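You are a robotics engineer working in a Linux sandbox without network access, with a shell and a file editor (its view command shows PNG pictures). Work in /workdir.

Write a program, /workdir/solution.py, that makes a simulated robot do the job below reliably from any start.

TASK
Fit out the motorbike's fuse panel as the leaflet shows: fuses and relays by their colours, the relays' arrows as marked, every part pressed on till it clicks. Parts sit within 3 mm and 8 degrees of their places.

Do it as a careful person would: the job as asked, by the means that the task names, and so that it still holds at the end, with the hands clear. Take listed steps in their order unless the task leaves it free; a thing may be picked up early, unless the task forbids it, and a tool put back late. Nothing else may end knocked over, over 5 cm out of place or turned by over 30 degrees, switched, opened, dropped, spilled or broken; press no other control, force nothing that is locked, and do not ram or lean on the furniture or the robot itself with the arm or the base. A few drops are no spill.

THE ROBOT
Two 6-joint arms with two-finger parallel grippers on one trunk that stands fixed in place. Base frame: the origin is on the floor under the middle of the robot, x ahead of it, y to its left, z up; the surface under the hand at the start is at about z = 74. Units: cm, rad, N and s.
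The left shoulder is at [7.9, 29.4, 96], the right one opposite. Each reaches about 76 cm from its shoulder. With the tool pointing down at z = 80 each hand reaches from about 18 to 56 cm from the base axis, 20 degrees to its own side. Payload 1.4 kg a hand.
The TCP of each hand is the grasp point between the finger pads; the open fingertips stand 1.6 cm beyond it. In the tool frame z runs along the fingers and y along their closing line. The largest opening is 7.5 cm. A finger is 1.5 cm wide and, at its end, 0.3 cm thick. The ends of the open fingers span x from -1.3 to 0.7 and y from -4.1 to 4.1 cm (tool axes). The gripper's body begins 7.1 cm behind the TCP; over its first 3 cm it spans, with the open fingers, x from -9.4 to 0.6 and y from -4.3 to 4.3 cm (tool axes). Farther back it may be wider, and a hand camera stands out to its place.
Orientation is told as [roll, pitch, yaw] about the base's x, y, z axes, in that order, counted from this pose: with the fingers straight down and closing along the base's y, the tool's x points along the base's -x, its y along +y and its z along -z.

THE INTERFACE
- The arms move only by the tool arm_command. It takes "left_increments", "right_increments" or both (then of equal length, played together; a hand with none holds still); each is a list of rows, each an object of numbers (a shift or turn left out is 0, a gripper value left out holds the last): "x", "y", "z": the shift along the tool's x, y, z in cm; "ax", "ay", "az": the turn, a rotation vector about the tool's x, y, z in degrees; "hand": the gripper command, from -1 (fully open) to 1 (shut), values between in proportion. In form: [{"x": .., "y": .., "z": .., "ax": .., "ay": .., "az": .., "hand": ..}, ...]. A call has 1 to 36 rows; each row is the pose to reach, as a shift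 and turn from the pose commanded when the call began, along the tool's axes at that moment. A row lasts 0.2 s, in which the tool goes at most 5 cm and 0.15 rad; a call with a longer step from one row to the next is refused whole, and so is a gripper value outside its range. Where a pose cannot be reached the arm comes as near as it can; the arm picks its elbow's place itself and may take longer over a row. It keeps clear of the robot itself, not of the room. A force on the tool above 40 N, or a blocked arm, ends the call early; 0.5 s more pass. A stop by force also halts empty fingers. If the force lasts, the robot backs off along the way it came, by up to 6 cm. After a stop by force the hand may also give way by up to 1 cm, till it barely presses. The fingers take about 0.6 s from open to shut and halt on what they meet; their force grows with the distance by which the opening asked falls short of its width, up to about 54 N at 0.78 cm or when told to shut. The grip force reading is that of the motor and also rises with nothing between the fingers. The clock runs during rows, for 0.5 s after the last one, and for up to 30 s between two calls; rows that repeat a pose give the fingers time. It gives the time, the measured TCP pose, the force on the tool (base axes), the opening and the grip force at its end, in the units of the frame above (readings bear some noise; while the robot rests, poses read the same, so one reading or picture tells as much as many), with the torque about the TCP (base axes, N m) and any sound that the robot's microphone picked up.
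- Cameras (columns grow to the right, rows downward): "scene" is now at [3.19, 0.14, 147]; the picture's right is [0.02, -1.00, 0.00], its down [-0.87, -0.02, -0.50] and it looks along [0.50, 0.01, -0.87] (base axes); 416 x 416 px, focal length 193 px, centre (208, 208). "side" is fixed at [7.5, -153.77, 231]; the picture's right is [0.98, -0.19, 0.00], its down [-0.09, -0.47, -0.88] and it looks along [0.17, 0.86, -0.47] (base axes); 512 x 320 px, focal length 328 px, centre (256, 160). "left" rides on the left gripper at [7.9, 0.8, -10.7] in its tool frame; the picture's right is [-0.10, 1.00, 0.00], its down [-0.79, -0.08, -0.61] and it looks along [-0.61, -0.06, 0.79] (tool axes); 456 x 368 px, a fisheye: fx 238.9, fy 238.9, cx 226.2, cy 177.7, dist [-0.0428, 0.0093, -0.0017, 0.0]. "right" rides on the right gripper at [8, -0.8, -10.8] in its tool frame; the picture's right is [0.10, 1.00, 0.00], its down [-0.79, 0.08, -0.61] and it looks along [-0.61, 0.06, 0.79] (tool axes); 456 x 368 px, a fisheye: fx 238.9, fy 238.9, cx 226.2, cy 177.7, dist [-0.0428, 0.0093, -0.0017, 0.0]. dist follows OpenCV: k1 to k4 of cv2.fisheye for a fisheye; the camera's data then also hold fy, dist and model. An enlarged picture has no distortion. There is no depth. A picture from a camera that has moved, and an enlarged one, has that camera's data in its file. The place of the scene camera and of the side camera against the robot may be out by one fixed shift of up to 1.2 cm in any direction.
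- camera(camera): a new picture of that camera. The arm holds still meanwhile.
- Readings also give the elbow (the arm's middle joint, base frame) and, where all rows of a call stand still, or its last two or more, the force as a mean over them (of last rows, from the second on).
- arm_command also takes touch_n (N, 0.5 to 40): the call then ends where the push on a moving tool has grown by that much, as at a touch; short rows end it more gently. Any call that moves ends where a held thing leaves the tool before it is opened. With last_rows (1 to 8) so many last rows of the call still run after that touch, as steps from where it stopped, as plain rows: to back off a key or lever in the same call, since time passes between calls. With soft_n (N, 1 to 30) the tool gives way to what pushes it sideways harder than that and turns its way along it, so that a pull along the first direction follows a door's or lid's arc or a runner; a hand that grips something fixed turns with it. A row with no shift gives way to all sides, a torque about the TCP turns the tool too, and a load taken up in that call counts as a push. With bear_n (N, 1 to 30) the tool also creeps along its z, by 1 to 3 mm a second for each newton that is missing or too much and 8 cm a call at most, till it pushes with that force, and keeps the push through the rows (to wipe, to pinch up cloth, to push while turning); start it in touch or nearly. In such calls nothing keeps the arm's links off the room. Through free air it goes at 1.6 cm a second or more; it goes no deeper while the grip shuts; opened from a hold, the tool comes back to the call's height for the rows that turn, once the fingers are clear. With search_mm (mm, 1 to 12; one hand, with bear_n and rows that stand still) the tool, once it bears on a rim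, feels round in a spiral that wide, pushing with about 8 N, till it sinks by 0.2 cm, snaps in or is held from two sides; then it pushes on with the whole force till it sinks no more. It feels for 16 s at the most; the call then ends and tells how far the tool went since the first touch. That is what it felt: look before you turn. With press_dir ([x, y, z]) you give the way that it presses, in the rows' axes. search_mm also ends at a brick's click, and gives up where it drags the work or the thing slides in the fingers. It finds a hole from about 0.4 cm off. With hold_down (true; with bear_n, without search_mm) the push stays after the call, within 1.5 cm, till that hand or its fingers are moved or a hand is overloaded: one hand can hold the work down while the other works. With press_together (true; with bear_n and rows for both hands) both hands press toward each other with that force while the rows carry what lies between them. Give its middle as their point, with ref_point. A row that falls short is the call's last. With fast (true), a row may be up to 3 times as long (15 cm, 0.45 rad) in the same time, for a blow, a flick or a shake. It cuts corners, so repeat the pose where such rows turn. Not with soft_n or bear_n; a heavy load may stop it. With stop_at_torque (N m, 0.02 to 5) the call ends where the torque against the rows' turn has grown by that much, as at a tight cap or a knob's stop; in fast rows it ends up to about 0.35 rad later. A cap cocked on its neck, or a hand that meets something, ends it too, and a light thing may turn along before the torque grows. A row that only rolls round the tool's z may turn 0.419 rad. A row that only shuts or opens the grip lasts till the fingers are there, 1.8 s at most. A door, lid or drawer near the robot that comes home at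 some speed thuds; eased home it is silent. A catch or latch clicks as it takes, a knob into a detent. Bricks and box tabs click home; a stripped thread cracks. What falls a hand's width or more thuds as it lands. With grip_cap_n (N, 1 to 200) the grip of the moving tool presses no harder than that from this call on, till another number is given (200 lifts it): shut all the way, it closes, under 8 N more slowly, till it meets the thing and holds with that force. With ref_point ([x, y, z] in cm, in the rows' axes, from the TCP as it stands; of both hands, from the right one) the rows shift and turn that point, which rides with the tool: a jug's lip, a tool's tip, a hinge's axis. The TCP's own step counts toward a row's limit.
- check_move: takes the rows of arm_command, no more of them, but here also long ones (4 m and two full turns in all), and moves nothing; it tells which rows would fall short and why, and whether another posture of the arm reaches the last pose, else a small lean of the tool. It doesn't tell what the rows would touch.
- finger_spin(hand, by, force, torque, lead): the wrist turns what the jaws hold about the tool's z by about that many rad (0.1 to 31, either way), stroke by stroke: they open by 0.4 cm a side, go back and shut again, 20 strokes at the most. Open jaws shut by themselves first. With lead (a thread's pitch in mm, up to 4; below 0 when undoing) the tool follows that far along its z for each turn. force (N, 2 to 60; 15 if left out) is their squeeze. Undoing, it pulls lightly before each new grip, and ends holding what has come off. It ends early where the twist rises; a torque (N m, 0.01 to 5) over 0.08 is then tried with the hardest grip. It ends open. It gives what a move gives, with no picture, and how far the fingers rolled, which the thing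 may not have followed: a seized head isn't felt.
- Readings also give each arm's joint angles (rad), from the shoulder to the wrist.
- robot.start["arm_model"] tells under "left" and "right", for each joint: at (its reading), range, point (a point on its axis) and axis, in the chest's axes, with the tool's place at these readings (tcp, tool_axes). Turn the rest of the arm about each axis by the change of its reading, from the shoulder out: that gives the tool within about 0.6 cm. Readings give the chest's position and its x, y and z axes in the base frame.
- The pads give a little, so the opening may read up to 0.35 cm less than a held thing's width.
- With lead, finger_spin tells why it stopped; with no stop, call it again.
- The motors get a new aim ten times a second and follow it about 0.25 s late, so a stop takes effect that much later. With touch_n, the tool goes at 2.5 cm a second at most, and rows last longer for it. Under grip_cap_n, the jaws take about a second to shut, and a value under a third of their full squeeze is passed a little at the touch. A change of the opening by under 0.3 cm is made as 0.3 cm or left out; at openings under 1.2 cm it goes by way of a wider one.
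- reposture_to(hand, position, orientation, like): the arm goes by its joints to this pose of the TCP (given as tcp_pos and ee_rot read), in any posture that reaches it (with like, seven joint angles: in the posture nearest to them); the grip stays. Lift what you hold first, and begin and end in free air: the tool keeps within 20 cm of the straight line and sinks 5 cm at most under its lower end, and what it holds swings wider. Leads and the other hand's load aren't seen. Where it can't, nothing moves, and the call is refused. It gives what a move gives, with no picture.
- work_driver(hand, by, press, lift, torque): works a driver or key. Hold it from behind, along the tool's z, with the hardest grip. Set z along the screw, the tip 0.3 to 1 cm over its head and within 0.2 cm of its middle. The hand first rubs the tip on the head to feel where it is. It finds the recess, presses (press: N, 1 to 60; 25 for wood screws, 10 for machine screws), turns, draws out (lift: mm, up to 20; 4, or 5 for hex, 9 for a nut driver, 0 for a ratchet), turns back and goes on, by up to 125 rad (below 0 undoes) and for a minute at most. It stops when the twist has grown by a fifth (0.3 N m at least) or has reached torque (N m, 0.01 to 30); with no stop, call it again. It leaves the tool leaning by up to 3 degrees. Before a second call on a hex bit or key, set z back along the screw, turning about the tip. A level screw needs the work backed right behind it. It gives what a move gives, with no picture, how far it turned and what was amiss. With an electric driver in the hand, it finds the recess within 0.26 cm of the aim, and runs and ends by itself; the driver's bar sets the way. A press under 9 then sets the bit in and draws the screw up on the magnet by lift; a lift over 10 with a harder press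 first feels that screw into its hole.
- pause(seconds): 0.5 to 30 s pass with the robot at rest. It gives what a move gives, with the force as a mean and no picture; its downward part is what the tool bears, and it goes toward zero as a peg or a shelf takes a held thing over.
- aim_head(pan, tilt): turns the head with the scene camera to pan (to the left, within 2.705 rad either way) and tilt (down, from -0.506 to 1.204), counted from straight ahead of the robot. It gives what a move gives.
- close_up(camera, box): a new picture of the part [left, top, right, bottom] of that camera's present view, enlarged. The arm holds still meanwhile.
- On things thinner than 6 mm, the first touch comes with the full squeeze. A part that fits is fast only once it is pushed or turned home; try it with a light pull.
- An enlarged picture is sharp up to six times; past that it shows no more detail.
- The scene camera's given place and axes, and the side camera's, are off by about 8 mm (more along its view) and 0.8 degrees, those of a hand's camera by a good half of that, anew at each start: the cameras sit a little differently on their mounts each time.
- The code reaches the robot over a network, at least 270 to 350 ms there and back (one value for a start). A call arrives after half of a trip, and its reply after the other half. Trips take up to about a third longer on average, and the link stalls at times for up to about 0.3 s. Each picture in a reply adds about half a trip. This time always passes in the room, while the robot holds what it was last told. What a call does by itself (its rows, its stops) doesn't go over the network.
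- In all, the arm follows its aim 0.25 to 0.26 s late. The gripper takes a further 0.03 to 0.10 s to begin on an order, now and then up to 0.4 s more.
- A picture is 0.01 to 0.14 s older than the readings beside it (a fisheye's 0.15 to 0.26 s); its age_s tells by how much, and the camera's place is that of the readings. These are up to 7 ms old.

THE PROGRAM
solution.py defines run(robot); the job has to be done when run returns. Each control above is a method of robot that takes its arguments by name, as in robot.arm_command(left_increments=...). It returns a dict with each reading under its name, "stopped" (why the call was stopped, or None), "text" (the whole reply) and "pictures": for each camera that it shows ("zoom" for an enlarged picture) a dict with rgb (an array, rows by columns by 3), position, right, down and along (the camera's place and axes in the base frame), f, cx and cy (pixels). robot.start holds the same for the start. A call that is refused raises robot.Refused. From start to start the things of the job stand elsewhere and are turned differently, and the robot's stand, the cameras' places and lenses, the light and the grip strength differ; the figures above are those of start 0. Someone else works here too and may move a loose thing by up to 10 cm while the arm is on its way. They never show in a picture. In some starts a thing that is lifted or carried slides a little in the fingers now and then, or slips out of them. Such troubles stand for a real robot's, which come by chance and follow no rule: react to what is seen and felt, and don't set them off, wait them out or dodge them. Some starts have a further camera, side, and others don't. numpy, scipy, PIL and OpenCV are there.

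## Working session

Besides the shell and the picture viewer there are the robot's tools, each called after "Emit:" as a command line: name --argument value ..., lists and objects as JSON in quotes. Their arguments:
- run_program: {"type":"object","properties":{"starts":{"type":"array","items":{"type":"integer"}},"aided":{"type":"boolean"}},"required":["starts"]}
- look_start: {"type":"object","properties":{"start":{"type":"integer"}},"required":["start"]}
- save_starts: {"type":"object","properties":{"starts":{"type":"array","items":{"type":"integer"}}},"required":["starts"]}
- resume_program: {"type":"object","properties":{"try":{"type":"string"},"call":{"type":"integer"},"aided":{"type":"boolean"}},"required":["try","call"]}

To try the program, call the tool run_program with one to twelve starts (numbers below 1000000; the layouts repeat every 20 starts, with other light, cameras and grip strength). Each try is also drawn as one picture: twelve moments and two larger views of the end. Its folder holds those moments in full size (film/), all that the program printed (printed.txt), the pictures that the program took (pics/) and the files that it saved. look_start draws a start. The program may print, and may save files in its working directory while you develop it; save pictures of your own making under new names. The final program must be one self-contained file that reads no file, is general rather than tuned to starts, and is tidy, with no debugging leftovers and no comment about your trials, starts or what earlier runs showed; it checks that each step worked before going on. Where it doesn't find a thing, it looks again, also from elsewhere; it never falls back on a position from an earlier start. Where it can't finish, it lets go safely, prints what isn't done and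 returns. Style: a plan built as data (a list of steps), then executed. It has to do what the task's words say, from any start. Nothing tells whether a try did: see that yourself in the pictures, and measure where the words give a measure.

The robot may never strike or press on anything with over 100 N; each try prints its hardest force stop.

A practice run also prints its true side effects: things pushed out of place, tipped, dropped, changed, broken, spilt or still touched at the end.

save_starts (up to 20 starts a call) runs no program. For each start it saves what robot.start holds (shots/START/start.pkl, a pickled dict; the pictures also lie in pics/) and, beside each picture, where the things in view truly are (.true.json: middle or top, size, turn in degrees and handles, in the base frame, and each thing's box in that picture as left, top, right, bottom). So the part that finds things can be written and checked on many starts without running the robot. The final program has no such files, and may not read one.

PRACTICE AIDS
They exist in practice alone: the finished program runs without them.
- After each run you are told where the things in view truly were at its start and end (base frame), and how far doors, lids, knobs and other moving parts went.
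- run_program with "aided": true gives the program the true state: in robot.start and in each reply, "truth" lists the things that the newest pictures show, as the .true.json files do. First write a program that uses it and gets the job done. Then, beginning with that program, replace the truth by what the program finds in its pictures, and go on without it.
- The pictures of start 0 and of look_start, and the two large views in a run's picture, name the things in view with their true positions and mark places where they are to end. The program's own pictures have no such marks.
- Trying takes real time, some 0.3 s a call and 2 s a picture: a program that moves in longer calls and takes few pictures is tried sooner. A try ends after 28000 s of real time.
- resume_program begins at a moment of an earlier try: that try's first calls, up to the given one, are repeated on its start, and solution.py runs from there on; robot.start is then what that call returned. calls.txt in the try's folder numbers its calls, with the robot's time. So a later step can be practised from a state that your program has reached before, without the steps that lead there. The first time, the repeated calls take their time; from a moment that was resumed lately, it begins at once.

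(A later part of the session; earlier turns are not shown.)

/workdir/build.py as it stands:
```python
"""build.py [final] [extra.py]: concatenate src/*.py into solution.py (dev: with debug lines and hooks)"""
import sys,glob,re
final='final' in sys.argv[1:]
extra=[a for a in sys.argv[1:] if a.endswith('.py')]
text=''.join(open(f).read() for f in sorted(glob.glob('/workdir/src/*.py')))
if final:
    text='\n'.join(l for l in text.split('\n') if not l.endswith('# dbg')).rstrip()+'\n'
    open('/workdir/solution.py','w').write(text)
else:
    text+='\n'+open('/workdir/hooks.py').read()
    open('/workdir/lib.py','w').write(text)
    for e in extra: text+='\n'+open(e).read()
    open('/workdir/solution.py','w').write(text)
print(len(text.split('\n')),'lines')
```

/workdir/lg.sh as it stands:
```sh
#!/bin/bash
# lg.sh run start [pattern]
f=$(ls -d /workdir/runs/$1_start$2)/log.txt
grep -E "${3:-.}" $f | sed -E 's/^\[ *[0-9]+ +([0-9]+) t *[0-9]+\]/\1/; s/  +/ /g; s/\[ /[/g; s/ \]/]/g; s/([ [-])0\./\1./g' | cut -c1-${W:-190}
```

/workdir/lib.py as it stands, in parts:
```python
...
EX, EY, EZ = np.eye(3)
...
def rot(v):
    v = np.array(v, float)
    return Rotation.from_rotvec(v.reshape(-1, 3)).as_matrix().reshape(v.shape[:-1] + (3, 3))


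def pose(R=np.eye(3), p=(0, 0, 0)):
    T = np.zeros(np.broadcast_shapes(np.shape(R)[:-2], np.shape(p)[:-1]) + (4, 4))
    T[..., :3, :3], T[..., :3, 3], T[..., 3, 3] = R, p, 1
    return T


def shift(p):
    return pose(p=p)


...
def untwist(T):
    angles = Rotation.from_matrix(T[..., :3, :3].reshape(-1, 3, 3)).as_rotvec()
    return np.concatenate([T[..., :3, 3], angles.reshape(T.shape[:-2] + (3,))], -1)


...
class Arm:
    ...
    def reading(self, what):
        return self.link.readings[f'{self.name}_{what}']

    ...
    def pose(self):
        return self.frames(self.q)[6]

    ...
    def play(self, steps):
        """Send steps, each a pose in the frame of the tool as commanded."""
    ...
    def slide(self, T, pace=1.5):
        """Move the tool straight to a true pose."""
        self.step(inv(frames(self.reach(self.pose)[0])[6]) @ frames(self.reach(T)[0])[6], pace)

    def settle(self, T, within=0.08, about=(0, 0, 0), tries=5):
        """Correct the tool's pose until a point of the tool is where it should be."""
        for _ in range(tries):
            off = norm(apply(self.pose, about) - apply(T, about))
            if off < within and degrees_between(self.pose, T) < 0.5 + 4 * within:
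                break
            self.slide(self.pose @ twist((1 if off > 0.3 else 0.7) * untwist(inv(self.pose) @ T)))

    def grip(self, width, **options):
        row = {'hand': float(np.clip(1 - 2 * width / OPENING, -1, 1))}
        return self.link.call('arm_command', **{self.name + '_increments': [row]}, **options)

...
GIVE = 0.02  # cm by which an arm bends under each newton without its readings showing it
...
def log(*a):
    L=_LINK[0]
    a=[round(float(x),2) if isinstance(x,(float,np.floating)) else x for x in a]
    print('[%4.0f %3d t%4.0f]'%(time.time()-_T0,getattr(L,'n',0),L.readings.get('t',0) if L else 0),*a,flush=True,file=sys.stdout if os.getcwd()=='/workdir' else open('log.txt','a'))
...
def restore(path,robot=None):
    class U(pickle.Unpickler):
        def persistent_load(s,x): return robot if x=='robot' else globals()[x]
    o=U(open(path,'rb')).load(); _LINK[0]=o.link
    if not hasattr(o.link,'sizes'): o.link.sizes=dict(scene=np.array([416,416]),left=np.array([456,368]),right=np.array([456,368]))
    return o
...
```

```bash
cd /workdir && W=230 ./lg.sh 024 23 | sed -n '/fit the blue relay/,/fit the flasher/p' | grep -vE "spot|fixture|leaflet|identify|arrow|stand" | head -110
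```

```text
68 ===== fit the blue relay
75 leaning .44 [.12 -.87 -.48]
78 leaning .58 [-.96 .28 .01]
78 confirm blue relay [.63 .63] [-3.23 25.49 1.33] [-.96 .28 .01]
78 chain blue relay 6.54 [('left', [-.3, 1.0, .0], [.0, .0, 1.0], [-.3, .6, .9]), ('right', [1.0, .0, .0], [.0, -1.0, .0], [1.2, -.0, 1.7]), ('left', [.0, -.3, -1.0], [-1.0, .0, .0], [-.0, -.6, 2.2])]
81 look blue relay .59 1489 .93 [-3.29 25.57 1.28] [.06 .04 .08 -.81 -.11 -.52]
83 look blue relay .58 1620 .93 [-3.23 25.48 1.26] [-.06 .02 -.08 .1 .05 -.27]
89 down [-.01 .12 -.41 .07 -.29 .16] [-.1 -.5 1.6]
91 settled [-.04 -.13 .15 .06 .13 .06] [-2.5 -1. .7]
92 shut left 4.02 4.13 [-2. . -.2]
94 inspect blue relay .62 1401 .97 [-.07 . .03 .33 -.01 -.22] 4.02
94 chain blue relay 5.06 [('left', [-.3, 1.0, .0], [.0, .0, 1.0], [-.3, .8, .9]), ('right', [1.0, .0, .0], [.0, -1.0, .0], [1.2, -.0, 1.7]), ('left', [.0, -.3, -1.0], [-1.0, .0, .0], [-.0, -.6, 2.2])]
96 inspect blue relay .61 1384 .98 [-.01 -. .01 .14 -.15 .1] 4.02
99 tips .74 918 [-.01 .13 -.27 .24 -.27 -.68]
100 offer .72 1090 .97 [.02 -.48 .14 -.74 -.59 -.08]
102 tips .7 766 [.03 -.1 .01 -.2 .38 .44]
103 offer .7 1215 .97 [.02 .02 .02 .05 -.18 -.08]
106 tips .65 784 [. .11 .01 -.16 .24 .09]
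107 offer .68 1243 .97 [-. -.09 .02 .22 -.23 -.24]
113 in [.15 -.21 -.17 .11 .2 -.03] [-.8 -1.8 1.8]
115 settled [-.02 .13 .07 -.18 .07 -.27] [-.1 -.4 .4]
116 shut right 2.73 2.8 [.2 -.6 1.5]
119 inspect blue relay .73 1341 .98 [.1 -.02 -.04 -.43 -1.11 -.1] 2.73
120 chain blue relay 3.4 [('right', [1.0, .0, .0], [.0, -1.0, .0], [1.2, .0, 1.8]), ('left', [.0, -.3, -1.0], [-1.0, .0, .0], [-.0, -.6, 2.2])]
122 inspect blue relay .67 1436 .95 [-.02 -. .04 -.06 1.08 .01] 2.73
125 tips .82 1168 [.01 -.12 -.18 .12 .68 -1.76]
126 offer .65 915 .95 [-.07 -.08 .04 -.1 -.05 .66]
128 tips .88 1492 [-.08 .12 .03 -.25 .01 -.69]
129 offer .65 1048 .94 [-.08 -.09 .05 -.4 -.07 .57]
132 tips .87 1119 [-. .05 .01 -.02 .11 -.42]
133 offer .63 1090 .93 [-.04 -.06 .03 -.48 -.07 .37]
135 in [-.12 -.05 -.11 -.03 .13 .2] [-.2 .2 1.6]
137 settled [.14 .1 .03 -.14 .21 -.22] [-1.6 -.3 -1.1]
138 shut left 2.73 2.8 [-1.5 .2 -1.]
141 inspect blue relay .62 1195 .92 [.06 . -.1 1.11 .83 .67] 2.73
142 chain blue relay .59 [('left', [.0, -.3, -1.0], [-1.0, .0, .0], [.0, -.7, 2.3])]
145 inspect blue relay .55 1216 .89 [-.02 . .01 -. .17 -.1] 2.73
148 socket left .75 3360 [.07 .03 -.08] [-.38 .29 .09]
149 socket right .69 3825 [.03 -.13 .08] [.02 .15 -.23]
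149 gauge .62 764 [-.3 -.04 2.69] [-.08 .03 -.07 -.56 -.03 -.02]
149 gauge .55 685 [-.3 -.09 2.9] [-. -.05 .2 -.01 .05 -.37]
152 socket left .74 3225 [.08 .05 -.06] [-.5 .22 .14]
153 socket right .68 3675 [.04 -.12 .08] [.06 .2 -.22]
153 gauge .55 724 [.03 . 1.45] [-.02 .01 -.01 -.25 -.44 .29]
153 gauge .55 596 [.03 -.04 1.63] [. -.04 .18 -.19 -.04 -.38]
156 checkpoint hover blue relay
156 press [-.11 .18 .03] [.07 -.01 1.45] 1.45 [-3.1 .01 -.18] 2.73
157 press [-. .35 .1] [-.01 . 1.29] 1.3 [.3 .09 .7] 2.73
158 press [-.09 -.2 -.09] [-.05 -.02 .95] .96 [4.1 -.42 .67] 2.73
159 press [-.2 -.2 -.21] [-.07 -.05 .91] .95 [2.21 -.44 2.18] 2.73
160 press [-.1 .18 -.15] [-.05 -.05 .83] .88 [-3.68 1.77 2.85] 2.73
161 press [-.21 .23 -.17] [-.06 -.03 .79] .88 [-1.06 1.13 4.82] 2.73
162 press [-.5 .06 -.07] [-.08 -.11 .6] .7 [-1.36 .63 5.12] 2.73
163 press [-1.01 .05 -.15] [-.14 -.14 .45] .69 [1.09 3.42 12.05] 2.73
164 press [-1. -.11 -.1] [-.18 -.1 .33] .64 [.41 3.56 15.55] 2.73
165 press [-.9 .16 -.06] [-.17 -.08 .21] .57 [-3.97 5.04 17.81] 2.73
166 press [-1.12 .05 -.16] [-.21 -.05 -.01] .36 [-1.07 3.93 18.37] 2.7
167 TEXT arm_command heard: snap
167 press [-1.23 -.34 -.05] [-.25 -.08 -.23] .18 [.15 4.59 20.17] 2.7
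169 eased [.23 .2 -.08 .65 1.5 .35] [4.1 .59 .08] heard: snap
173 socket left .73 2963 [.04 -.14 -.07] [-.6 .11 -.27]
173 check blue relay .59 556 [-.08 -.1 .18 -2.01 -1.68 -.63] True
173 SEATED blue relay
173 checkpoint blue relay
173 ===== fit the white relay
184 confirm white relay [.76 .76] [10.32 16.68 1.2] [.73 .69 -.02]
184 chain white relay 5.62 [('left', [.0, 1.0, .3], [-1.0, .0, .0], [.0, .4, 2.6]), ('right', [.0, .0, 1.0], [.0, -1.0, .0], [-.6, .0, 2.1]), ('left', [.0, .0, -1.0], [-1.0, .0, .0], [-.0, -.6, 1.5])]
187 look white relay .68 1443 .98 [10.46 16.89 1.26] [-.06 -.05 .24 1.25 -.02 .33]
190 look white relay .63 1652 .98 [10.54 16.93 1.21] [.03 .06 .09 .45 -.12 .09]
193 down [-.01 -.15 -.04 -.04 -.13 .21] [-1.4 -.6 .3]
195 settled [. .05 .17 -.18 .04 .11] [1.5 .1 .1]
196 shut left 2.73 2.8 [1. -.1 -.5]
198 inspect white relay .68 1473 .94 [.02 -. -.02 .36 .53 1.35] 2.73
198 chain white relay 4.77 [('left', [.0, 1.0, .2], [-1.0, .0, .0], [.0, .6, 2.6]), ('right', [.0, .0, 1.0], [.0, -1.0, .0], [-.6, .0, 2.1]), ('left', [.0, .0, -1.0], [-1.0, .0, .0], [-.0, -.6, 1.5])]
200 inspect white relay .73 1480 .89 [-.01 -. .02 -.03 .28 .06] 2.73
203 tips .73 743 [.02 -.27 -.15 -.56 .52 .11]
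204 offer .7 1179 .97 [-.11 -.24 -.08 -.31 -.56 .03]
206 tips .68 751 [-.02 -.31 -.01 .67 -.22 -.1]
207 offer .69 1388 .95 [.02 .33 .18 -.85 .08 -.19]
210 tips .73 930 [-.03 -.05 .02 .46 -.09 -.15]
211 offer .66 1461 .97 [.02 .08 .01 -.56 -.17 -.1]
217 in [.07 -.04 -.12 .22 .3 -.64] [-1.8 -2.1 .8]
219 settled [-.03 -.15 .07 .1 -.01 -.01] [1.2 .9 -.5]
220 shut right 2.7 2.8 [.6 -.8 .6]
223 inspect white relay .62 1344 .96 [.08 -. .13 -.11 .11 -.02] 2.7
224 chain white relay 3.13 [('right', [.0, .0, 1.0], [.0, -1.0, .0], [-.7, -.0, 2.3]), ('left', [.0, .0, -1.0], [-1.0, .0, .0], [-.0, -.6, 1.5])]
226 inspect white relay .59 1336 .93 [.01 -.01 -. .2 .15 .06] 2.7
229 tips .69 763 [-.36 .11 -.26 -.3 -.04 .21]
230 offer .64 1022 .8 [-.39 .26 -.05 .91 1.19 -.01]
232 tips .71 817 [.15 .09 .12 -.06 .32 .13]
233 offer .64 1134 .81 [-.16 -.06 -.28 -.43 -.33 .07]
237 tips .72 760 [.07 .02 -.01 -.13 .1 -.01]
238 offer .65 1170 .79 [-.01 -.05 -.05 -.44 -.04 .12]
244 in [-.05 -.07 -.11 .31 .06 .14] [-2. 1.4 1.4]
246 settled [.04 .01 -.01 -. -.02 .02] [-1.1 .1 .7]
247 shut left 2.7 2.8 [2.3 -.8 -.4]
250 inspect white relay .64 1236 .75 [.2 -.05 -.13 -.46 -1.36 -.1] 2.7
251 chain white relay .5 [('left', [.0, .0, -1.0], [-1.0, .0, .0], [.0, -.9, 1.6])]
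254 inspect white relay .62 1297 .72 [.03 -.01 -.04 -.1 .12 -.31] 2.7
255 socket left .78 3176 [.08 .1 -.1] [-.22 .44 .2]
255 gauge .71 727 [-.11 -.01 2.77] [-.02 .05 -.09 -.4 -.21 -.15]
261 socket left .77 3035 [-.01 -.01 -.05] [-.15 .42 -.01]
261 gauge .68 704 [.25 .1 1.63] [-.02 .04 -.07 -.2 -.23 -.17]
263 checkpoint hover white relay
263 press [-.07 -.08 -.13] [.03 .02 1.41] 1.41 [-2.1 -.2 .11] 2.7
264 press [-.06 -.19 -.2] [.04 -.04 1.36] 1.38 [1.41 .08 .89] 2.7
265 press [.05 -.13 -.19] [.04 -.06 1.31] 1.32 [.61 .19 .7] 2.7
266 press [-.07 .04 -.13] [-.05 -.04 .96] .96 [-4.9 .71 -.06] 2.7
267 press [-.07 .15 -.13] [-.05 -. .84] .86 [.6 -.11 .69] 2.7
268 press [.15 .16 -.12] [-.07 .03 .71] .76 [.71 -.14 2.29] 2.7
```

```bash
cd /workdir && cat runs/025_start23/log.txt runs/026_start23/log.txt 2>&1 | head; W=400 ./lg.sh 024 23 | sed -n '/hover white relay/,/SEATED white/p' | head -40; cat runs/024_start23/printed.txt | head -20
```

```text
cat: runs/025_start23/log.txt: No such file or directory
[  41 270 t 538] TEXT camera taken
263 checkpoint hover white relay
263 press [-.07 -.08 -.13] [.03 .02 1.41] 1.41 [-2.1 -.2 .11] 2.7
264 press [-.06 -.19 -.2] [.04 -.04 1.36] 1.38 [1.41 .08 .89] 2.7
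265 press [.05 -.13 -.19] [.04 -.06 1.31] 1.32 [.61 .19 .7] 2.7
266 press [-.07 .04 -.13] [-.05 -.04 .96] .96 [-4.9 .71 -.06] 2.7
267 press [-.07 .15 -.13] [-.05 -. .84] .86 [.6 -.11 .69] 2.7
268 press [.15 .16 -.12] [-.07 .03 .71] .76 [.71 -.14 2.29] 2.7
269 STOPPED stopped in row 2 (left hand): the force on the tool passed its limit at 96 N (the readings are from after the stop); the commanded pose is now the measured one
269 TEXT arm_command stops so far: 1, the hardest at 96 N | stopped in row 2 (left hand): the force on the tool passed its limit at 96 N (the readings are from after the stop); the commanded pose is now the measured one
270 TEXT arm_command stops so far: 1, the hardest at 96 N
271 TEXT arm_command stops so far: 1, the hardest at 96 N
271 eased [.09 .17 -.86 -.04 -.22 .29] [1.5 1.29 .21] 
272 TEXT arm_command stops so far: 1, the hardest at 96 N
273 TEXT arm_command stops so far: 1, the hardest at 96 N
274 TEXT arm_command stops so far: 1, the hardest at 96 N
275 socket left .8 3049 [.03 .07 -.01] [-.15 .46 .12]
275 check white relay .74 556 [-.02 .03 .86 -2.4 -.06 .2] False
276 TEXT arm_command stops so far: 1, the hardest at 96 N
277 TEXT arm_command stops so far: 1, the hardest at 96 N
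278 socket left .81 3432 [.08 .1 -.02] [.02 .2 .07]
279 TEXT arm_command stops so far: 1, the hardest at 96 N
280 TEXT arm_command stops so far: 1, the hardest at 96 N
281 TEXT arm_command stops so far: 1, the hardest at 96 N
282 TEXT arm_command stops so far: 1, the hardest at 96 N
283 TEXT arm_command stops so far: 1, the hardest at 96 N
283 press [-.28 .01 -.17] [.03 -.11 1.26] 1.26 [-.5 .61 -.79] .0
284 TEXT arm_command stops so far: 1, the hardest at 96 N
284 press [-.28 .01 -.11] [.04 -.03 1.26] 1.26 [-.8 .81 -.48] .0
285 TEXT arm_command stops so far: 1, the hardest at 96 N
285 press [.07 .05 -.27] [.01 -.13 1.17] 1.17 [-.4 -.7 .09] .0
286 TEXT arm_command stops so far: 1, the hardest at 96 N
286 press [.06 -.01 .02] [-.03 -.01 .89] .91 [.5 .29 .6] .0
287 TEXT arm_command stops so far: 1, the hardest at 96 N
287 press [-.06 -. .02] [-.04 -.02 .74] .78 [-3.29 .88 1.64] .0
288 TEXT arm_command stops so far: 1, the hardest at 96 N
288 press [-.17 -.05 .01] [.07 -.08 .65] .72 [-1.18 -.04 3.11] .0
289 TEXT arm_command stops so far: 1, the hardest at 96 N
289 press [-.35 -.15 .12] [.07 -.09 .56] .68 [.54 .51 5.9] .0
290 TEXT arm_command stops so far: 1, the hardest at 96 N
290 press [-.41 -.15 -.06] [.01 -.23 .34] .53 [-1.84 .26 9.62] .0
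FAILED fit the yellow fuse the left hand does not see the yellow fuse that it is to take
```

```bash
cd /workdir && ls runs/024_start23 | grep -vE "^d[0-9]" | head -30; ls runs/025_start23; 
cat > x_t.py <<'EOF'
def run(robot):
    print(robot.start['text'][-600:])
    for t in robot.start.get('truth',[]): 
        if 'relay' in t['name']: print(t)
    r=robot.camera(camera='left'); print([t for t in r['truth'] if 'white' in t['name']])
    r=robot.camera(camera='scene'); r=robot.camera(camera='right')
EOF
python3 build.py x_t.py
```

```text
calls.txt
ck_068_cal.pkl
ck_156_hover_blue_relay.pkl
ck_173_blue_relay.pkl
ck_263_hover_white_relay.pkl
ck_298_white_relay.pkl
ck_468_hover_flasher_can.pkl
ck_486_flasher_can.pkl
ck_559_hover_ignition_unit.pkl
ck_576_ignition_unit.pkl
film
film.png
log.txt
pics
printed.txt
solution.py
calls.txt
film
film.png
printed.txt
solution.py
2034 lines
```

Emit:
resume_program --try "024_start23" --call 269 --aided true

```text
start 23: the program ran to its end; ended at 519 s after 3 calls; force stops 1, the hardest at 96 N; side effects: w relay white is still touched; picture: runs/027_start23/film.png
truly, at the start (base frame, cm): yellow blade fuse middle [37.3, 39.3, 74.3], turned 106.0 degrees; red blade fuse middle [28.7, 38.5, 74.3], turned -104.0 degrees; blue blade fuse middle [26.5, 27.6, 74.3], turned 59.0 degrees; green blade fuse middle [36.6, 14.2, 74.3], turned 159.0 degrees; white relay middle [56.4, 27.1, 75.4], turned 43.0 degrees; blue relay middle [42.9, 35.9, 75.4], turned 164.0 degrees; flasher can middle [23.6, 5.4, 75.5], turned 75.0 degrees; red ignition unit middle [32.4, 4.7, 75.2], turned -111.0 degrees; clear fuse lid middle [31.3, -7.4, 75.2], turned 55.0 degrees; orange blade fuse middle [31.5, 22.0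, 76.3], turned -90.0 degrees; fuse stand middle [31.5, 22.0, 75.0], turned -90.0 degrees; flasher stand middle [46.0, -7.5, 75.2], turned -90.0 degrees; relay stand middle [42.7, 31.0, 75.2], turned -101.0 degrees; float chamber lid middle [53.7, 46.2, 77.2], turned -90.0 degrees; brass float middle [60.2, 41.5, 77.8], turned -90.0 degrees
truly, at the end (base frame, cm): yellow blade fuse middle [37.3, 39.3, 74.3], turned 106.0 degrees; red blade fuse middle [28.7, 38.5, 74.3], turned -104.0 degrees; blue blade fuse middle [26.5, 27.6, 74.3], turned 59.0 degrees; green blade fuse middle [36.6, 14.2, 74.3], turned 159.0 degrees; white relay middle [49.9, 17.4, 79.9], turned -90.0 degrees; blue relay middle [49.6, 10.9, 78.6], turned -90.0 degrees; flasher can middle [23.6, 5.4, 75.5], turned 75.0 degrees; red ignition unit middle [32.4, 4.7, 75.2], turned -111.0 degrees; clear fuse lid middle [31.3, -7.4, 75.2], turned 55.0 degrees; relay stand middle [42.7, 31.0, 75.2], turned -101.0 degrees; orange blade fuse middle [31.5, 22.0, 76.3], turned -90.0 degrees; fuse stand middle [31.5, 22.0, 75.0], turned -90.0 degrees; fuse panel leaflet middle [73.8, 9.5, 87.3], turned -95.0 degrees; flasher stand middle [46.0, -7.5, 75.2], turned -90.0 degrees; brass float middle [60.2, 41.5, 77.8], turned -90.0 degrees; jet needle middle [67.5, 40.3, 78.4], turned -90.0 degrees
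, 0.6]
right_wrist_torque: [-0.01, 0.05, 0.0]
right_gripper_width: 3.51
right_gripper_force: 0.0
right_joint angles: [-0.906, 0.415, 0.0, 1.203, 1.522, 1.567, -0.044]
right_elbow: [13.81, -39.92, 120.2]
left joints allow a turn about the tool's z of: [4.014, -0.175]
chest position: [-0.01, -0.0, 96.01]
chest axes: [[1.0, 0.0, 0.0001], [0.0, 1.0, 0.0], [-0.0001, 0.0, 1.0]]
head pan, tilt: [0.082, 1.0]
stops so far: 1, the hardest at 96 N
stopped in row 2 (left hand): the force on the tool passed its limit at 96 N (the readings are from after the stop); the commanded pose is now the measured one
{'name': 'white relay', 'centre': [49.9, 17.4, 79.9], 'size': [2.8, 2.8, 4.1], 'yaw': -90.0, 'tilt': 1, 'foot_top_z': [77.8, 82.0]}
{'name': 'blue relay', 'centre': [49.6, 10.9, 78.6], 'size': [2.8, 2.8, 4.1], 'yaw': -90.0, 'tilt': 1, 'foot_top_z': [76.5, 80.7]}
{'name': 'relay stand', 'centre': [42.7, 31.0, 75.2], 'size': [6.0, 14.0, 2.5], 'yaw': -101.0, 'tilt': 0, 'foot_top_z': [74.0, 76.5]}
[{'name': 'white relay', 'centre': [49.9, 17.4, 79.9], 'size': [2.8, 2.8, 4.1], 'yaw': -90.0, 'tilt': 1, 'foot_top_z': [77.8, 82.0]}]
```

```bash
cd /workdir; cat > x_t.py <<'EOF'
def run(robot):
    def tr():
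        r=robot.camera(camera='left'); t=[t for t in r['truth'] if 'white' in t['name']][0]; print('   ',t['centre'],t['yaw'],t['tilt'],t['foot_top_z'])
    def st(r): print(r['t'],r['left_tcp_pos'],r['left_ee_rot'],r['left_contact_force'],r['left_gripper_width'],r['left_gripper_force'],r['stopped'])
    st(robot.start); tr()
    for k in range(7):
        r=robot.arm_command(left_increments=[dict(z=0.1),dict(z=0.1)]); st(r); tr()
        if r['stopped']: break
EOF
python3 build.py x_t.py; ls runs/027_start23/pics
```

```text
2036 lines
313_left.json
313_left.png
314_scene.json
314_scene.png
315_right.json
315_right.png
```

Emit:
resume_program --try "024_start23" --call 268 --aided true

```text
start 23: the program ran to its end; ended at 529 s after 15 calls; force stops 0; side effects: w relay white is still touched; picture: runs/028_start23/film.png
truly, at the start (base frame, cm): yellow blade fuse middle [37.3, 39.3, 74.3], turned 106.0 degrees; red blade fuse middle [28.7, 38.5, 74.3], turned -104.0 degrees; blue blade fuse middle [26.5, 27.6, 74.3], turned 59.0 degrees; green blade fuse middle [36.6, 14.2, 74.3], turned 159.0 degrees; white relay middle [56.4, 27.1, 75.4], turned 43.0 degrees; blue relay middle [42.9, 35.9, 75.4], turned 164.0 degrees; flasher can middle [23.6, 5.4, 75.5], turned 75.0 degrees; red ignition unit middle [32.4, 4.7, 75.2], turned -111.0 degrees; clear fuse lid middle [31.3, -7.4, 75.2], turned 55.0 degrees; orange blade fuse middle [31.5, 22.0, 76.3], turned -90.0 degrees; fuse stand middle [31.5, 22.0, 75.0], turned -90.0 degrees; flasher stand middle [46.0, -7.5, 75.2], turned -90.0 degrees; relay stand middle [42.7, 31.0, 75.2], turned -101.0 degrees; float chamber lid middle [53.7, 46.2, 77.2], turned -90.0 degrees;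 brass float middle [60.2, 41.5, 77.8], turned -90.0 degrees
truly, at the end (base frame, cm): red blade fuse middle [28.7, 38.5, 74.3], turned -104.0 degrees; blue blade fuse middle [26.5, 27.6, 74.3], turned 59.0 degrees; green blade fuse middle [36.6, 14.2, 74.3], turned 159.0 degrees; white relay middle [49.6, 17.4, 79.3], turned -89.0 degrees; blue relay middle [49.6, 10.9, 78.6], turned -90.0 degrees; flasher can middle [23.6, 5.4, 75.5], turned 75.0 degrees; red ignition unit middle [32.4, 4.7, 75.2], turned -111.0 degrees; clear fuse lid middle [31.3, -7.4, 75.2], turned 55.0 degrees; relay stand middle [42.7, 31.0, 75.2], turned -101.0 degrees; orange blade fuse middle [31.5, 22.0, 76.3], turned -90.0 degrees; fuse stand middle [31.5, 22.0, 75.0], turned -90.0 degrees; fuse panel leaflet middle [73.8, 9.5, 87.3], turned -95.0 degrees; flasher stand middle [46.0, -7.5, 75.2], turned -90.0 degrees; brass float middle [60.2, 41.5, 77.8], turned -90.0 degrees; jet needle middle [67.5, 40.3, 78.4], turned -90.0 degrees; float chamber lid middle [53.7, 46.2, 77.2], turned -90.0 degrees
515.8 [49.7, 16.82, 81.57] [0.065, -0.038, 1.593] [-0.4, 1.0, 2.8] 2.7 60.3 None
    [49.6, 17.4, 79.6] -90.0 2 [77.5, 81.7]
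517.6 [49.75, 16.86, 81.4] [0.063, -0.04, 1.595] [-0.6, 1.1, 2.8] 2.7 59.8 None
    [49.6, 17.4, 79.5] -89.0 2 [77.4, 81.6]
519.3 [49.75, 16.86, 81.39] [0.063, -0.04, 1.595] [0.0, 0.4, 1.8] 2.7 59.7 None
    [49.6, 17.4, 79.5] -89.0 2 [77.4, 81.6]
521.1 [49.75, 16.93, 81.31] [0.063, -0.04, 1.595] [1.2, 0.4, 4.6] 2.7 59.9 None
    [49.6, 17.4, 79.4] -89.0 2 [77.3, 81.5]
522.9 [49.72, 16.89, 81.2] [0.061, -0.039, 1.595] [3.4, -0.1, 5.1] 2.7 59.9 None
    [49.6, 17.4, 79.3] -89.0 1 [77.2, 81.4]
524.7 [49.72, 16.86, 81.16] [0.061, -0.039, 1.595] [-4.4, 1.5, 5.1] 2.7 59.9 None
    [49.6, 17.4, 79.3] -89.0 1 [77.2, 81.4]
526.5 [49.72, 16.89, 81.16] [0.061, -0.039, 1.595] [-0.5, 0.8, 6.3] 2.7 60.1 None
    [49.6, 17.4, 79.3] -89.0 1 [77.2, 81.4]
528.2 [49.72, 16.91, 81.13] [0.061, -0.037, 1.595] [-0.4, 1.0, 7.5] 2.7 59.6 None
    [49.6, 17.4, 79.3] -89.0 1 [77.2, 81.4]
```

```bash
cd /workdir && cat > x_spike.py <<'EOF'
def run(robot):
    b=restore('/workdir/runs/024_start23/ck_263_hover_white_relay.pkl',robot); part=b.parts['white relay']; arm=part.hand
    b.link.readings=robot.start; b.link.heard=''
    seat=part.seat; home=shift(-1.41*EZ)@shift((-0.03,-0.02,0))@arm.pose; rng=np.random.default_rng(0); ok=0; rim=0
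    for n in range(150):
        off=np.r_[rng.normal(size=2)*0.05,0]; row=[]
        H=shift(off)@home
        try: arm.settle(shift(1.3*EZ)@H,0.08,tries=2)
        except Trouble as t: print(n,' settle',str(t)[60:130])
        for k in range(12):
            T,force=arm.pose,arm.force; left=T[2,3]-home[2,3]+GIVE*max(force[2],0); row.append('%.2f:%.0f'%(left,force[2]))
            if force[2]>7: break
            aside = 0.6 * (H - T)[:2, 3] if force[2] < 5 else 0.04 * force[:2]
            try: arm.slide(pose(rot(0.5 * untwist(H @ inv(T))[3:]) @ T[:3, :3], T[:3, 3] + (*aside, -0.22)))
            except Trouble as t: row.append(str(t)[60:130]); print(n,off[:2],' '.join(row),(arm.pose-home)[:2,3],b.link.heard); break
        ok+=left<0.9; rim+=left>=0.9; log(n,off[:2],' '.join(row))
        if b.link.heard: print(n,b.link.heard); break
        try: arm.slide(shift(1.8*EZ)@H,0.6)
        except Trouble as t: print(n,' up',str(t)[60:130])
    print(ok,rim)
EOF
python3 build.py x_spike.py
```

```text
2048 lines
```

Emit:
resume_program --try "024_start23" --call 263

```text
start 23: the program ran to its end; ended at 2550 s after 1574 calls; force stops 2, the hardest at 92 N; side effects: w relay white is still touched; picture: runs/029_start23/film.png
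truly, at the start (base frame, cm): yellow blade fuse middle [37.3, 39.3, 74.3], turned 106.0 degrees; red blade fuse middle [28.7, 38.5, 74.3], turned -104.0 degrees; blue blade fuse middle [26.5, 27.6, 74.3], turned 59.0 degrees; green blade fuse middle [36.6, 14.2, 74.3], turned 159.0 degrees; white relay middle [56.4, 27.1, 75.4], turned 43.0 degrees; blue relay middle [42.9, 35.9, 75.4], turned 164.0 degrees; flasher can middle [23.6, 5.4, 75.5], turned 75.0 degrees; red ignition unit middle [32.4, 4.7, 75.2], turned -111.0 degrees; clear fuse lid middle [31.3, -7.4, 75.2], turned 55.0 degrees; orange blade fuse middle [31.5, 22.0, 76.3], turned -90.0 degrees; fuse stand middle [31.5, 22.0, 75.0], turned -90.0 degrees; flasher stand middle [46.0, -7.5, 75.2], turned -90.0 degrees; relay stand middle [42.7, 31.0, 75.2], turned -101.0 degrees; float chamber lid middle [53.7, 46.2, 77.2], turned -90.0 degrees; brass float middle [60.2, 41.5, 77.8], turned -90.0 degrees
truly, at the end (base frame, cm): red blade fuse middle [28.7, 38.5, 74.3], turned -104.0 degrees; blue blade fuse middle [26.5, 27.6, 74.3], turned 59.0 degrees; green blade fuse middle [36.6, 14.2, 74.3], turned 159.0 degrees; white relay middle [49.7, 17.3, 80.3], turned -90.0 degrees; blue relay middle [49.6, 10.9, 78.6], turned -90.0 degrees; flasher can middle [23.6, 5.4, 75.5], turned 75.0 degrees; red ignition unit middle [32.4, 4.7, 75.2], turned -111.0 degrees; clear fuse lid middle [31.3, -7.4, 75.2], turned 55.0 degrees; relay stand middle [42.7, 31.0, 75.2], turned -101.0 degrees; orange blade fuse middle [31.5, 22.0, 76.3], turned -90.0 degrees; fuse stand middle [31.5, 22.0, 75.0], turned -90.0 degrees; fuse panel leaflet middle [73.8, 9.5, 87.3], turned -95.0 degrees; flasher stand middle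 [46.0, -7.5, 75.2], turned -90.0 degrees; brass float middle [60.2, 41.5, 77.8], turned -90.0 degrees; jet needle middle [67.5, 40.3, 78.4], turned -90.0 degrees; float chamber lid middle [53.7, 46.2, 77.2], turned -90.0 degrees
13 [-0.04 -0.05] 1.45:0 1.22:-0 1.34:-0 1.01:0 0.71:1 force on the tool passed its limit at 92 N (the readings are from afte [-0.13  0.11] 
51 [-0.01 -0.05] 1.38:0 1.38:0 1.31:0 1.04:1 0.69:0 force on the tool passed its limit at 91 N (the readings are from afte [0.21 0.07] 
138 12
```

```bash
cd /workdir; W=120 ./lg.sh 029 23 | grep -v TEXT | sed -n '1,62p' | cut -d' ' -f2-
```

```text
0 [.01 -.01] 1.42:-1 1.28:0 1.07:0 .92:1 .82:2 .57:2 .49:4 .43:7
1 [.03 .01] 1.49:-0 1.20:1 1.07:1 .85:1 .57:1 .52:4 .45:7 .39:8
2 [-.03 .02] 1.40:0 1.35:-0 1.11:1 .85:1 .81:1 .55:5 .47:4 .45:6 .40:11
3 [.07 .05] 1.62:1 1.32:-1 1.16:1 .98:1 .59:1 .53:0 .52:4 .42:5 .39:7
4 [-.04 -.06] 1.45:0 1.40:-0 1.23:0 1.07:0 1.08:6 1.02:6 .99:7
5 [-.03 .] 1.21:-0 .91:0 .90:1 .65:1 .57:4 .46:4 .46:6 .36:7 .30:9
6 [-.12 -.01] 1.40:1 1.39:0 1.25:0 .95:0 .87:2 .68:2 .54:3 .47:7 .38:8
7 [-.06 -.04] 1.32:0 1.10:1 1.10:0 .99:1 .77:1 .51:1 .49:4 .41:8
8 [-.03 -.02] 1.31:1 1.50:1 1.37:1 1.01:0 .73:0 .63:1 .58:3 .52:5 .35:7 .36:11
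9 [.02 .05] 1.41:0 1.19:-0 1.17:1 1.01:0 .89:1 .67:2 .52:4 .41:5 .35:6 .33:10
10 [-.01 .07] 1.37:1 1.32:0 1.21:-1 1.02:1 .95:2 .59:-0 .56:3 .46:5 .40:5 .32:8
11 [-.03 .02] 1.52:1 1.31:0 1.21:1 1.03:0 .90:1 .56:0 .53:3 .41:7
12 [.05 .] 1.30:0 1.28:1 1.25:0 1.05:1 .83:1 .73:4 .53:4 .45:4 .43:7
STOPPED stopped in row 2 (left hand): the force on the tool passed its limit at 92 N (the readings are from after th
13 [-.04 -.05] 1.45:0 1.22:-0 1.34:-0 1.01:0 .71:1 force on the tool passed its limit at 92 N (the readings are from
14 [-.02 .01] 1.37:1 1.24:-1 1.24:-0 1.00:0 .83:2 .55:1 .52:2 .44:6 .42:8
15 [-.05 -.01] 1.35:0 1.30:-0 1.16:1 .99:-1 .86:1 .60:1 .54:5 .36:4 .41:9
16 [-.01 .03] 1.42:0 1.49:-0 1.24:1 1.14:0 .89:1 .84:2 .55:3 .48:4 .43:7 .29:10
17 [.01 .02] 1.45:1 1.41:1 1.20:0 .92:-0 .77:1 .59:3 .51:5 .44:7 .30:9
18 [-.03 -.01] 1.28:-1 1.23:-0 1.16:1 .89:0 .75:2 .60:3 .59:5 .49:7 .41:9
19 [.04 .07] 1.26:-0 1.15:1 1.07:-0 .87:1 .78:3 .71:4 .48:5 .39:4 .37:8
20 [-.06 .08] 1.41:-1 1.40:-0 1.27:0 .97:-1 .80:0 .77:1 .53:2 .48:4 .47:8
21 [.07 .04] 1.38:-0 1.31:1 .86:0 .77:0 .72:2 .58:4 .49:5 .34:7
22 [.01 -.02] 1.33:0 1.38:-0 1.17:-0 .98:-0 .82:1 .58:2 .52:4 .42:7 .37:8
23 [.07 .1] 1.25:-0 1.19:0 1.05:1 1.03:1 .72:0 .55:3 .48:3 .45:6 .41:8
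24 [.09 .07] 1.45:0 1.22:-0 .92:0 .75:0 .71:3 .48:3 .38:4 .41:8
25 [.02 -.06] 1.31:-0 1.29:1 1.06:1 .84:-0 .71:1 .61:4 .46:6 .42:9
26 [-. .03] 1.36:-1 1.40:-0 1.09:-0 .98:1 .76:2 1.01:7
27 [-.06 .02] 1.16:-0 1.10:0 1.07:0 .90:1 .57:2 .47:3 .46:4 .45:8
28 [.02 .03] 1.43:1 1.38:-1 1.27:1 .93:1 .68:1 .58:2 .53:4 .47:7 .33:10
29 [-.06 -.03] 1.55:0 1.52:0 1.47:1 1.02:-1 1.01:1 .91:2 .70:3 .53:3 .45:4 .36:10
30 [-.02 -.06] 1.47:-1 1.56:1 1.29:1 1.01:0 .80:2 .63:4 .47:5 .42:6 .34:9
31 [.09 -.02] 1.59:0 1.38:-0 1.34:0 1.08:0 .92:1 .61:1 .53:4 .47:6 .42:7
32 [.02 -.01] 1.59:-0 1.56:1 1.32:0 1.09:-0 .99:2 1.00:2 .98:6 1.04:11
33 [.08 .07] 1.33:0 1.05:-0 1.04:0 .83:0 .56:3 .54:5 .43:5 .33:8
34 [.03 -.11] 1.43:-0 1.26:-0 1.18:1 .81:0 .77:1 .56:2 .53:5 .42:7
35 [. .03] 1.34:1 1.26:0 1.03:-0 .90:0 .69:0 .61:2 .49:5 .45:7 .31:8
36 [.05 -.03] 1.27:-0 1.20:0 1.21:-0 .91:-1 .79:2 .51:5 .45:5 .39:6 .31:10
37 [.09 -.07] 1.48:-0 1.23:-1 1.15:-0 .96:0 .86:2 .72:3 .49:3 .48:6 .38:6 .31:9
38 [-.03 .05] 1.54:-1 1.37:1 1.21:-0 .82:1 .75:1 .63:1 .51:5 .48:7
39 [. .1] 1.57:-0 1.38:-1 1.33:-1 1.07:0 .89:0 .56:1 .52:2 .48:4 .44:5 .36:9
40 [.01 -.03] 1.27:-0 1.24:-0 1.06:0 .91:0 .62:1 .56:2 .51:3 .43:4 .37:9
41 [-.02 -.05] 1.41:-1 1.17:-0 1.17:0 1.00:1 1.02:4 1.01:6 1.07:10
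42 [-.06 .03] 1.11:0 1.11:0 .92:-0 .71:0 .59:2 .50:4 .38:5 .27:8
43 [.03 .06] 1.33:1 1.09:-0 .96:1 .75:1 .69:2 .54:3 .39:6 .37:8
44 [-.04 .08] 1.46:0 1.36:0 1.20:1 .96:-1 .72:1 .50:2 .43:4 .41:7 .37:7
45 [-.01 .08] 1.31:0 1.40:1 1.12:-0 .92:-0 .73:1 .60:3 .44:6 .40:6 .29:7
46 [-.02 -.04] 1.42:-0 1.39:-0 1.19:-1 1.00:-1 .84:2 .56:2 .53:3 .51:6 .38:9
47 [.01 .05] 1.30:-0 1.35:0 1.24:0 1.00:-0 .79:1 .58:2 .43:3 .41:5 .39:7 .34:10
48 [.01 -.03] 1.35:0 1.17:-0 1.13:-0 .87:0 .80:3 .54:4 .47:7
49 [-.07 -.07] 1.33:0 1.36:0 1.22:-1 1.09:1 .88:1 .58:2 .54:4 .50:6 .39:8
50 [.03 .05] 1.34:0 1.30:0 1.15:-0 .71:-0 .69:1 .55:2 .45:4 .39:6 .37:8
STOPPED stopped in row 2 (left hand): the force on the tool passed its limit at 91 N (the readings are from after th
51 [-.01 -.05] 1.38:0 1.38:0 1.31:0 1.04:1 .69:0 force on the tool passed its limit at 91 N (the readings are from a
52 [.04 -.06] 1.34:-0 1.09:1 .66:0 .63:-1 .55:3 .53:5 .49:7
53 [-.04 .03] 1.29:0 1.10:-0 .94:1 .85:0 .78:3 .59:2 .51:5 .47:6 .36:9
54 [-.11 .02] 1.64:0 1.37:0 1.26:0 1.01:0 .80:0 .51:0 .48:4 .47:6 .38:9
55 [-.03 .01] 1.37:1 1.32:-0 1.29:1 .97:0 .88:0 .78:2 .52:4 .50:7 .44:7
56 [-. .01] 1.42:-0 1.39:1 1.25:1 1.01:-0 .89:1 .58:-0 .56:5 .45:7
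57 [.03 -.04] 1.33:0 1.02:-0 .99:1 .76:0 .70:1 .52:2 .50:4 .46:7
58 [.07 .04] 1.44:1 1.34:1 1.21:1 .96:1 .81:1 .63:3 .45:5 .41:5 .34:9
59 [.04 .06] 1.31:-0 1.19:-2 1.15:-0 1.10:1 .86:1 .57:0 .52:4 .41:6 .29:6 .34:12
```

```bash
cd /workdir && cat > x_spike.py <<'EOF'
def run(robot):
    b=restore('/workdir/runs/024_start23/ck_263_hover_white_relay.pkl',robot); part=b.parts['white relay']; arm=part.hand
    b.link.readings=robot.start; b.link.heard=''
    home=shift(-1.41*EZ)@shift((-0.03,-0.02,0))@arm.pose; rng=np.random.default_rng(0)
    def enter():
        for t in range(6):
            H=shift((*(rng.normal(size=2)*0.03+(0,0.02)),0))@home
            arm.settle(shift(1.35*EZ)@H,0.06,tries=3)
            for k in range(8):
                T,force=arm.pose,arm.force; left=T[2,3]-home[2,3]
                if left<0.85: return True
                if force[2]>5: break
                arm.slide(pose(H[:3,:3], T[:3, 3] + (*(0.6 * (H - T)[:2, 3]), -0.17)))
    for name,cap,down in (('fast60',200,[-.25,-.5,-.7,-.7,-.3,.05,.05]),('fast35',35,[-.25,-.5,-.7,-.7,-.3,.05,.05])):
        arm.grip(0,grip_cap_n=cap); cycles=0; spikes=[]; need=True; zs=[]
        for n in range(45):
            try:
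                if need or arm.pose[2,3]-home[2,3]>1.0: enter()
                need=False; steps=[]
                for c in range(5):
                    off=rng.normal(size=2)*0.07+(0,-0.05)
                    steps+=[shift(arm.pose[:3,:3].T@(*off,z)) for z in down]
                arm.play(steps+[np.eye(4)]); cycles+=5; zs.append(arm.pose[2,3]-home[2,3])
                if zs[-1]<0.72: arm.slide(shift(0.12*EZ)@arm.pose)
            except Trouble as t: spikes.append(re.findall(r'row \d+|\d+ N',str(t))); need=True
            if b.link.heard: break
        print(name,arm.reading('gripper_force'),cycles,spikes,b.link.heard,np.percentile(zs,[10,50,90]))
EOF
python3 build.py x_spike.py
```

```text
2055 lines
```

Emit:
resume_program --try "024_start23" --call 263

```text
start 23: the program ran to its end; ended at 1354 s after 184 calls; force stops 0; side effects: w relay white is still touched; picture: runs/030_start23/film.png
truly, at the start (base frame, cm): yellow blade fuse middle [37.3, 39.3, 74.3], turned 106.0 degrees; red blade fuse middle [28.7, 38.5, 74.3], turned -104.0 degrees; blue blade fuse middle [26.5, 27.6, 74.3], turned 59.0 degrees; green blade fuse middle [36.6, 14.2, 74.3], turned 159.0 degrees; white relay middle [56.4, 27.1, 75.4], turned 43.0 degrees; blue relay middle [42.9, 35.9, 75.4], turned 164.0 degrees; flasher can middle [23.6, 5.4, 75.5], turned 75.0 degrees; red ignition unit middle [32.4, 4.7, 75.2], turned -111.0 degrees; clear fuse lid middle [31.3, -7.4, 75.2], turned 55.0 degrees; orange blade fuse middle [31.5, 22.0, 76.3], turned -90.0 degrees; fuse stand middle [31.5, 22.0, 75.0], turned -90.0 degrees; flasher stand middle [46.0, -7.5, 75.2], turned -90.0 degrees; relay stand middle [42.7, 31.0, 75.2], turned -101.0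 degrees; float chamber lid middle [53.7, 46.2, 77.2], turned -90.0 degrees; brass float middle [60.2, 41.5, 77.8], turned -90.0 degrees
truly, at the end (base frame, cm): red blade fuse middle [28.7, 38.5, 74.3], turned -104.0 degrees; blue blade fuse middle [26.5, 27.6, 74.3], turned 59.0 degrees; green blade fuse middle [36.6, 14.2, 74.3], turned 159.0 degrees; white relay middle [49.6, 17.4, 79.7], turned -90.0 degrees; blue relay middle [49.6, 10.9, 78.6], turned -90.0 degrees; flasher can middle [23.6, 5.4, 75.5], turned 75.0 degrees; red ignition unit middle [32.4, 4.7, 75.2], turned -111.0 degrees; clear fuse lid middle [31.3, -7.4, 75.2], turned 55.0 degrees; relay stand middle [42.7, 31.0, 75.2], turned -101.0 degrees; orange blade fuse middle [31.5, 22.0, 76.3], turned -90.0 degrees; fuse stand middle [31.5, 22.0, 75.0], turned -90.0 degrees; fuse panel leaflet middle [73.8, 9.5, 87.3], turned -95.0 degrees; flasher stand middle [46.0, -7.5, 75.2], turned -90.0 degrees; brass float middle [60.2, 41.5, 77.8], turned -90.0 degrees; jet needle middle [67.5, 40.3, 78.4], turned -90.0 degrees; float chamber lid middle [53.7, 46.2, 77.2], turned -90.0 degrees
fast60 59.7 225 []  [0.61 0.82 0.94]
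fast35 36.6 225 []  [0.49 0.81 0.99]
```

```bash
cd /workdir && for s in 20 21 22 23 24 25 26 27; do ./lg.sh 024 $s " check " | grep -v checkpoint | awk -v s=$s '{print s,$0}' ; done | sed 's/ check//' | awk '{ $2=""; print }' | sed -E 's/ True//' | paste - - | cut -c1-170; W=200 ./lg.sh 024 27 "chain flasher|TROUBLE" | head -8
```

```text
20  blue relay .57 664 [-.05 .09 1.57 -.53 -.49 .03]	20  blue relay .68 495 [-.01 -.02 .02 .01 -1.31 .25]
20  white relay .71 532 [.04 -.04 .13 -.13 .91 .09]	20  flasher can .78 1012 [.01 .01 .19 -.35 -.17 -.17]
20  ignition unit .86 485 [.04 .05 .1 -1.19 .81 .3]	20  yellow fuse .71 334 [.02 -.03 .12 .69 .86 .49]
20  green fuse .65 328 [-.04 -.02 .12 1.32 -.36 .29]	21  blue relay .73 550 [-.04 .03 -.08 .77 -1.05 -.5]
21  white relay .76 506 [-.01 .02 -.07 -.22 -.43 -.38]	21  flasher can .87 921 [.01 -. .07 -.06 .32 -.13]
21  ignition unit .9 479 [-.01 -.03 -.1 -.05 -.19 -.18]	21  yellow fuse .79 356 [-.09 -.01 .42 .47 -.58 -.09]
21  yellow fuse .83 283 [-.04 -.05 .1 1.52 -.48 -.34] False	21  green fuse .74 349 [-.08 .02 .13 -.68 -1.27 .44]
21  red fuse .41 201 [.16 -.1 .86 2.06 3.13 -.18] False	22  blue relay .67 552 [-.01 -.01 .02 -1.41 -.48 .7]
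22  white relay .65 569 [-.02 .09 .26 1.47 -.89 .1]	22  flasher can .88 854 [-.06 -. .06 .1 .02 -.6]
22  ignition unit .89 488 [. .01 .03 -.71 -.01 -.58]	22  yellow fuse .8 279 [-.01 .08 .15 -.51 .28 -.21]
22  green fuse .62 290 [.05 -.03 .06 -.75 .66 1.23]	22  red fuse .0 178 [. . . . . .] False
22  red fuse .67 340 [-.03 .02 .12 -.76 -1.14 .1]	22  blue fuse .61 297 [-.06 .02 .1 -.63 -1.93 .03]
22  lid .78 1173 [. -.08 .13 -.16 -.36 .16]	23  blue relay .59 556 [-.08 -.1 .18 -2.01 -1.68 -.63]
23  white relay .74 556 [-.02 .03 .86 -2.4 -.06 .2] False	23  white relay .7 522 [.01 -.06 .06 .53 1.1 -.45]
23  flasher can .87 869 [-.05 . .08 -.14 .06 -.07]	23  ignition unit .89 617 [-.03 . -.01 -.99 .53 -1.13]
24  blue relay .68 541 [. -.02 -.27 1.62 -2.07 1.38]	24  white relay .77 512 [.01 -. -.01 -.85 .13 .4]
24  flasher can .86 850 [.04 -.01 .02 -.4 -.24 .02]	24  ignition unit .9 489 [-. -.03 -.09 -.86 -.25 -.04]
24  yellow fuse .81 228 [-.02 .07 .23 .58 -.17 .2]	24  green fuse .7 228 [-.01 -.01 .07 1.65 -1.61 -.64]
24  red fuse .69 351 [.07 -.04 .13 .44 1.18 .67]	25  blue relay .66 533 [-.07 .07 .05 2.22 -.97 .55]
25  white relay .86 507 [.03 -.01 -.09 .32 .88 .]	25  flasher can .79 1011 [.02 -.01 .14 .21 -.57 .04]
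25  ignition unit .87 493 [.02 .1 -.05 -.72 1.08 .32]	25  yellow fuse .71 335 [.03 .06 .13 -.97 2.26 -.29]
25  green fuse .63 212 [-.05 -.02 .11 .03 -.79 -.11]	25  red fuse .77 282 [-.01 .06 .18 1.42 -1.44 -.27]
25  blue fuse .64 232 [-.06 .01 .11 .15 -1.16 -.15]	25  lid .76 1190 [. .08 .13 .37 .04 -.23]
26  blue relay .73 493 [.01 .01 .05 -.52 -1.32 -1.32]	26  white relay .69 405 [-. .01 -.02 -1.35 .81 .11]
26  flasher can .9 728 [-.01 .01 .02 .02 -.56 -.37]	26  ignition unit .86 786 [-. -.03 .13 1.29 .19 .01]
26  yellow fuse .77 298 [.03 .01 .12 .78 2.72 -.31]	26  green fuse .72 177 [-.02 .01 .06 -2.16 .06 .19]
26  red fuse .76 244 [-.03 .01 .08 -.58 -1.65 -.05]	26  blue fuse .71 228 [-.03 -.03 .09 -.41 -2.35 .23]
26  lid .73 799 [-.03 -.07 .12 -1.03 .7 -.6]	27  blue relay .68 476 [-.01 -.01 .05 -.07 -1.62 -.4]
27  white relay .7 556 [.03 -. .01 -.85 1.23 -.03]	27  ignition unit .83 929 [.03 .03 -.04 -.11 -.25 -.16]
27  yellow fuse .66 288 [-.01 -.03 .11 .59 -1.2 -.17]	27  green fuse .66 293 [-.04 .03 .09 .03 .1 1.11]
27  red fuse .72 290 [.04 -.03 .08 .1 .15 .95]	27  blue fuse .69 273 [.03 -.03 .05 .18 .58 .74]
27  lid .77 1076 [. .04 .05 -.13 -.19 -.05]	
164 TROUBLE the white relay is not where it was seen
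331 chain flasher can 4.47 [('right', [.0, 1.0, .0], [1.0, .0, .0], [.0, 1.3, 1.8]), ('left', [.3, .0, -1.0], [.0, 1.0, .0], [-.2, .0, 1.6])]
350 chain flasher can 4.1 [('right', [.0, 1.0, .0], [1.0, .0, .0], [.0, 1.3, 1.8]), ('left', [.3, .0, -1.0], [.0, 1.0, .0], [-.2, .0, 1.6])]
373 chain flasher can 5.8 [('left', [.3, .0, -1.0], [.0, 1.0, .0], [-.0, -.0, 1.6]), ('right', [.0, .0, 1.0], [1.0, .0, .0], [-.0, -.2, 3.0]), ('left', [.3, .0, -1.0], [.0, 1.0, .0], [-.2, .0, 1.6])]
395 chain flasher can 4.1 [('right', [.0, .0, 1.0], [1.0, .0, .0], [.0, -.2, 3.1]), ('left', [.3, .0, -1.0], [.0, 1.0, .0], [-.2, .0, 1.6])]
420 chain flasher can 5.8 [('left', [.3, .0, -1.0], [.0, 1.0, .0], [-.1, -.0, 1.5]), ('right', [.0, .0, 1.0], [1.0, .0, .0], [.0, .0, 3.0]), ('left', [.3, .0, -1.0], [.0, 1.0, .0], [-.2, .0, 1.6])]
441 chain flasher can 4.1 [('right', [.0, .0, 1.0], [1.0, .0, .0], [.0, -.1, 3.2]), ('left', [.3, .0, -1.0], [.0, 1.0, .0], [-.2, .0, 1.6])]
463 chain flasher can 5.8 [('left', [.3, .0, -1.0], [.0, 1.0, .0], [-.1, -.0, 1.6]), ('right', [.0, .0, 1.0], [1.0, .0, .0], [-.0, -.2, 3.0]), ('left', [.3, .0, -1.0], [.0, 1.0, .0], [-.2, .0, 1.6])]
```

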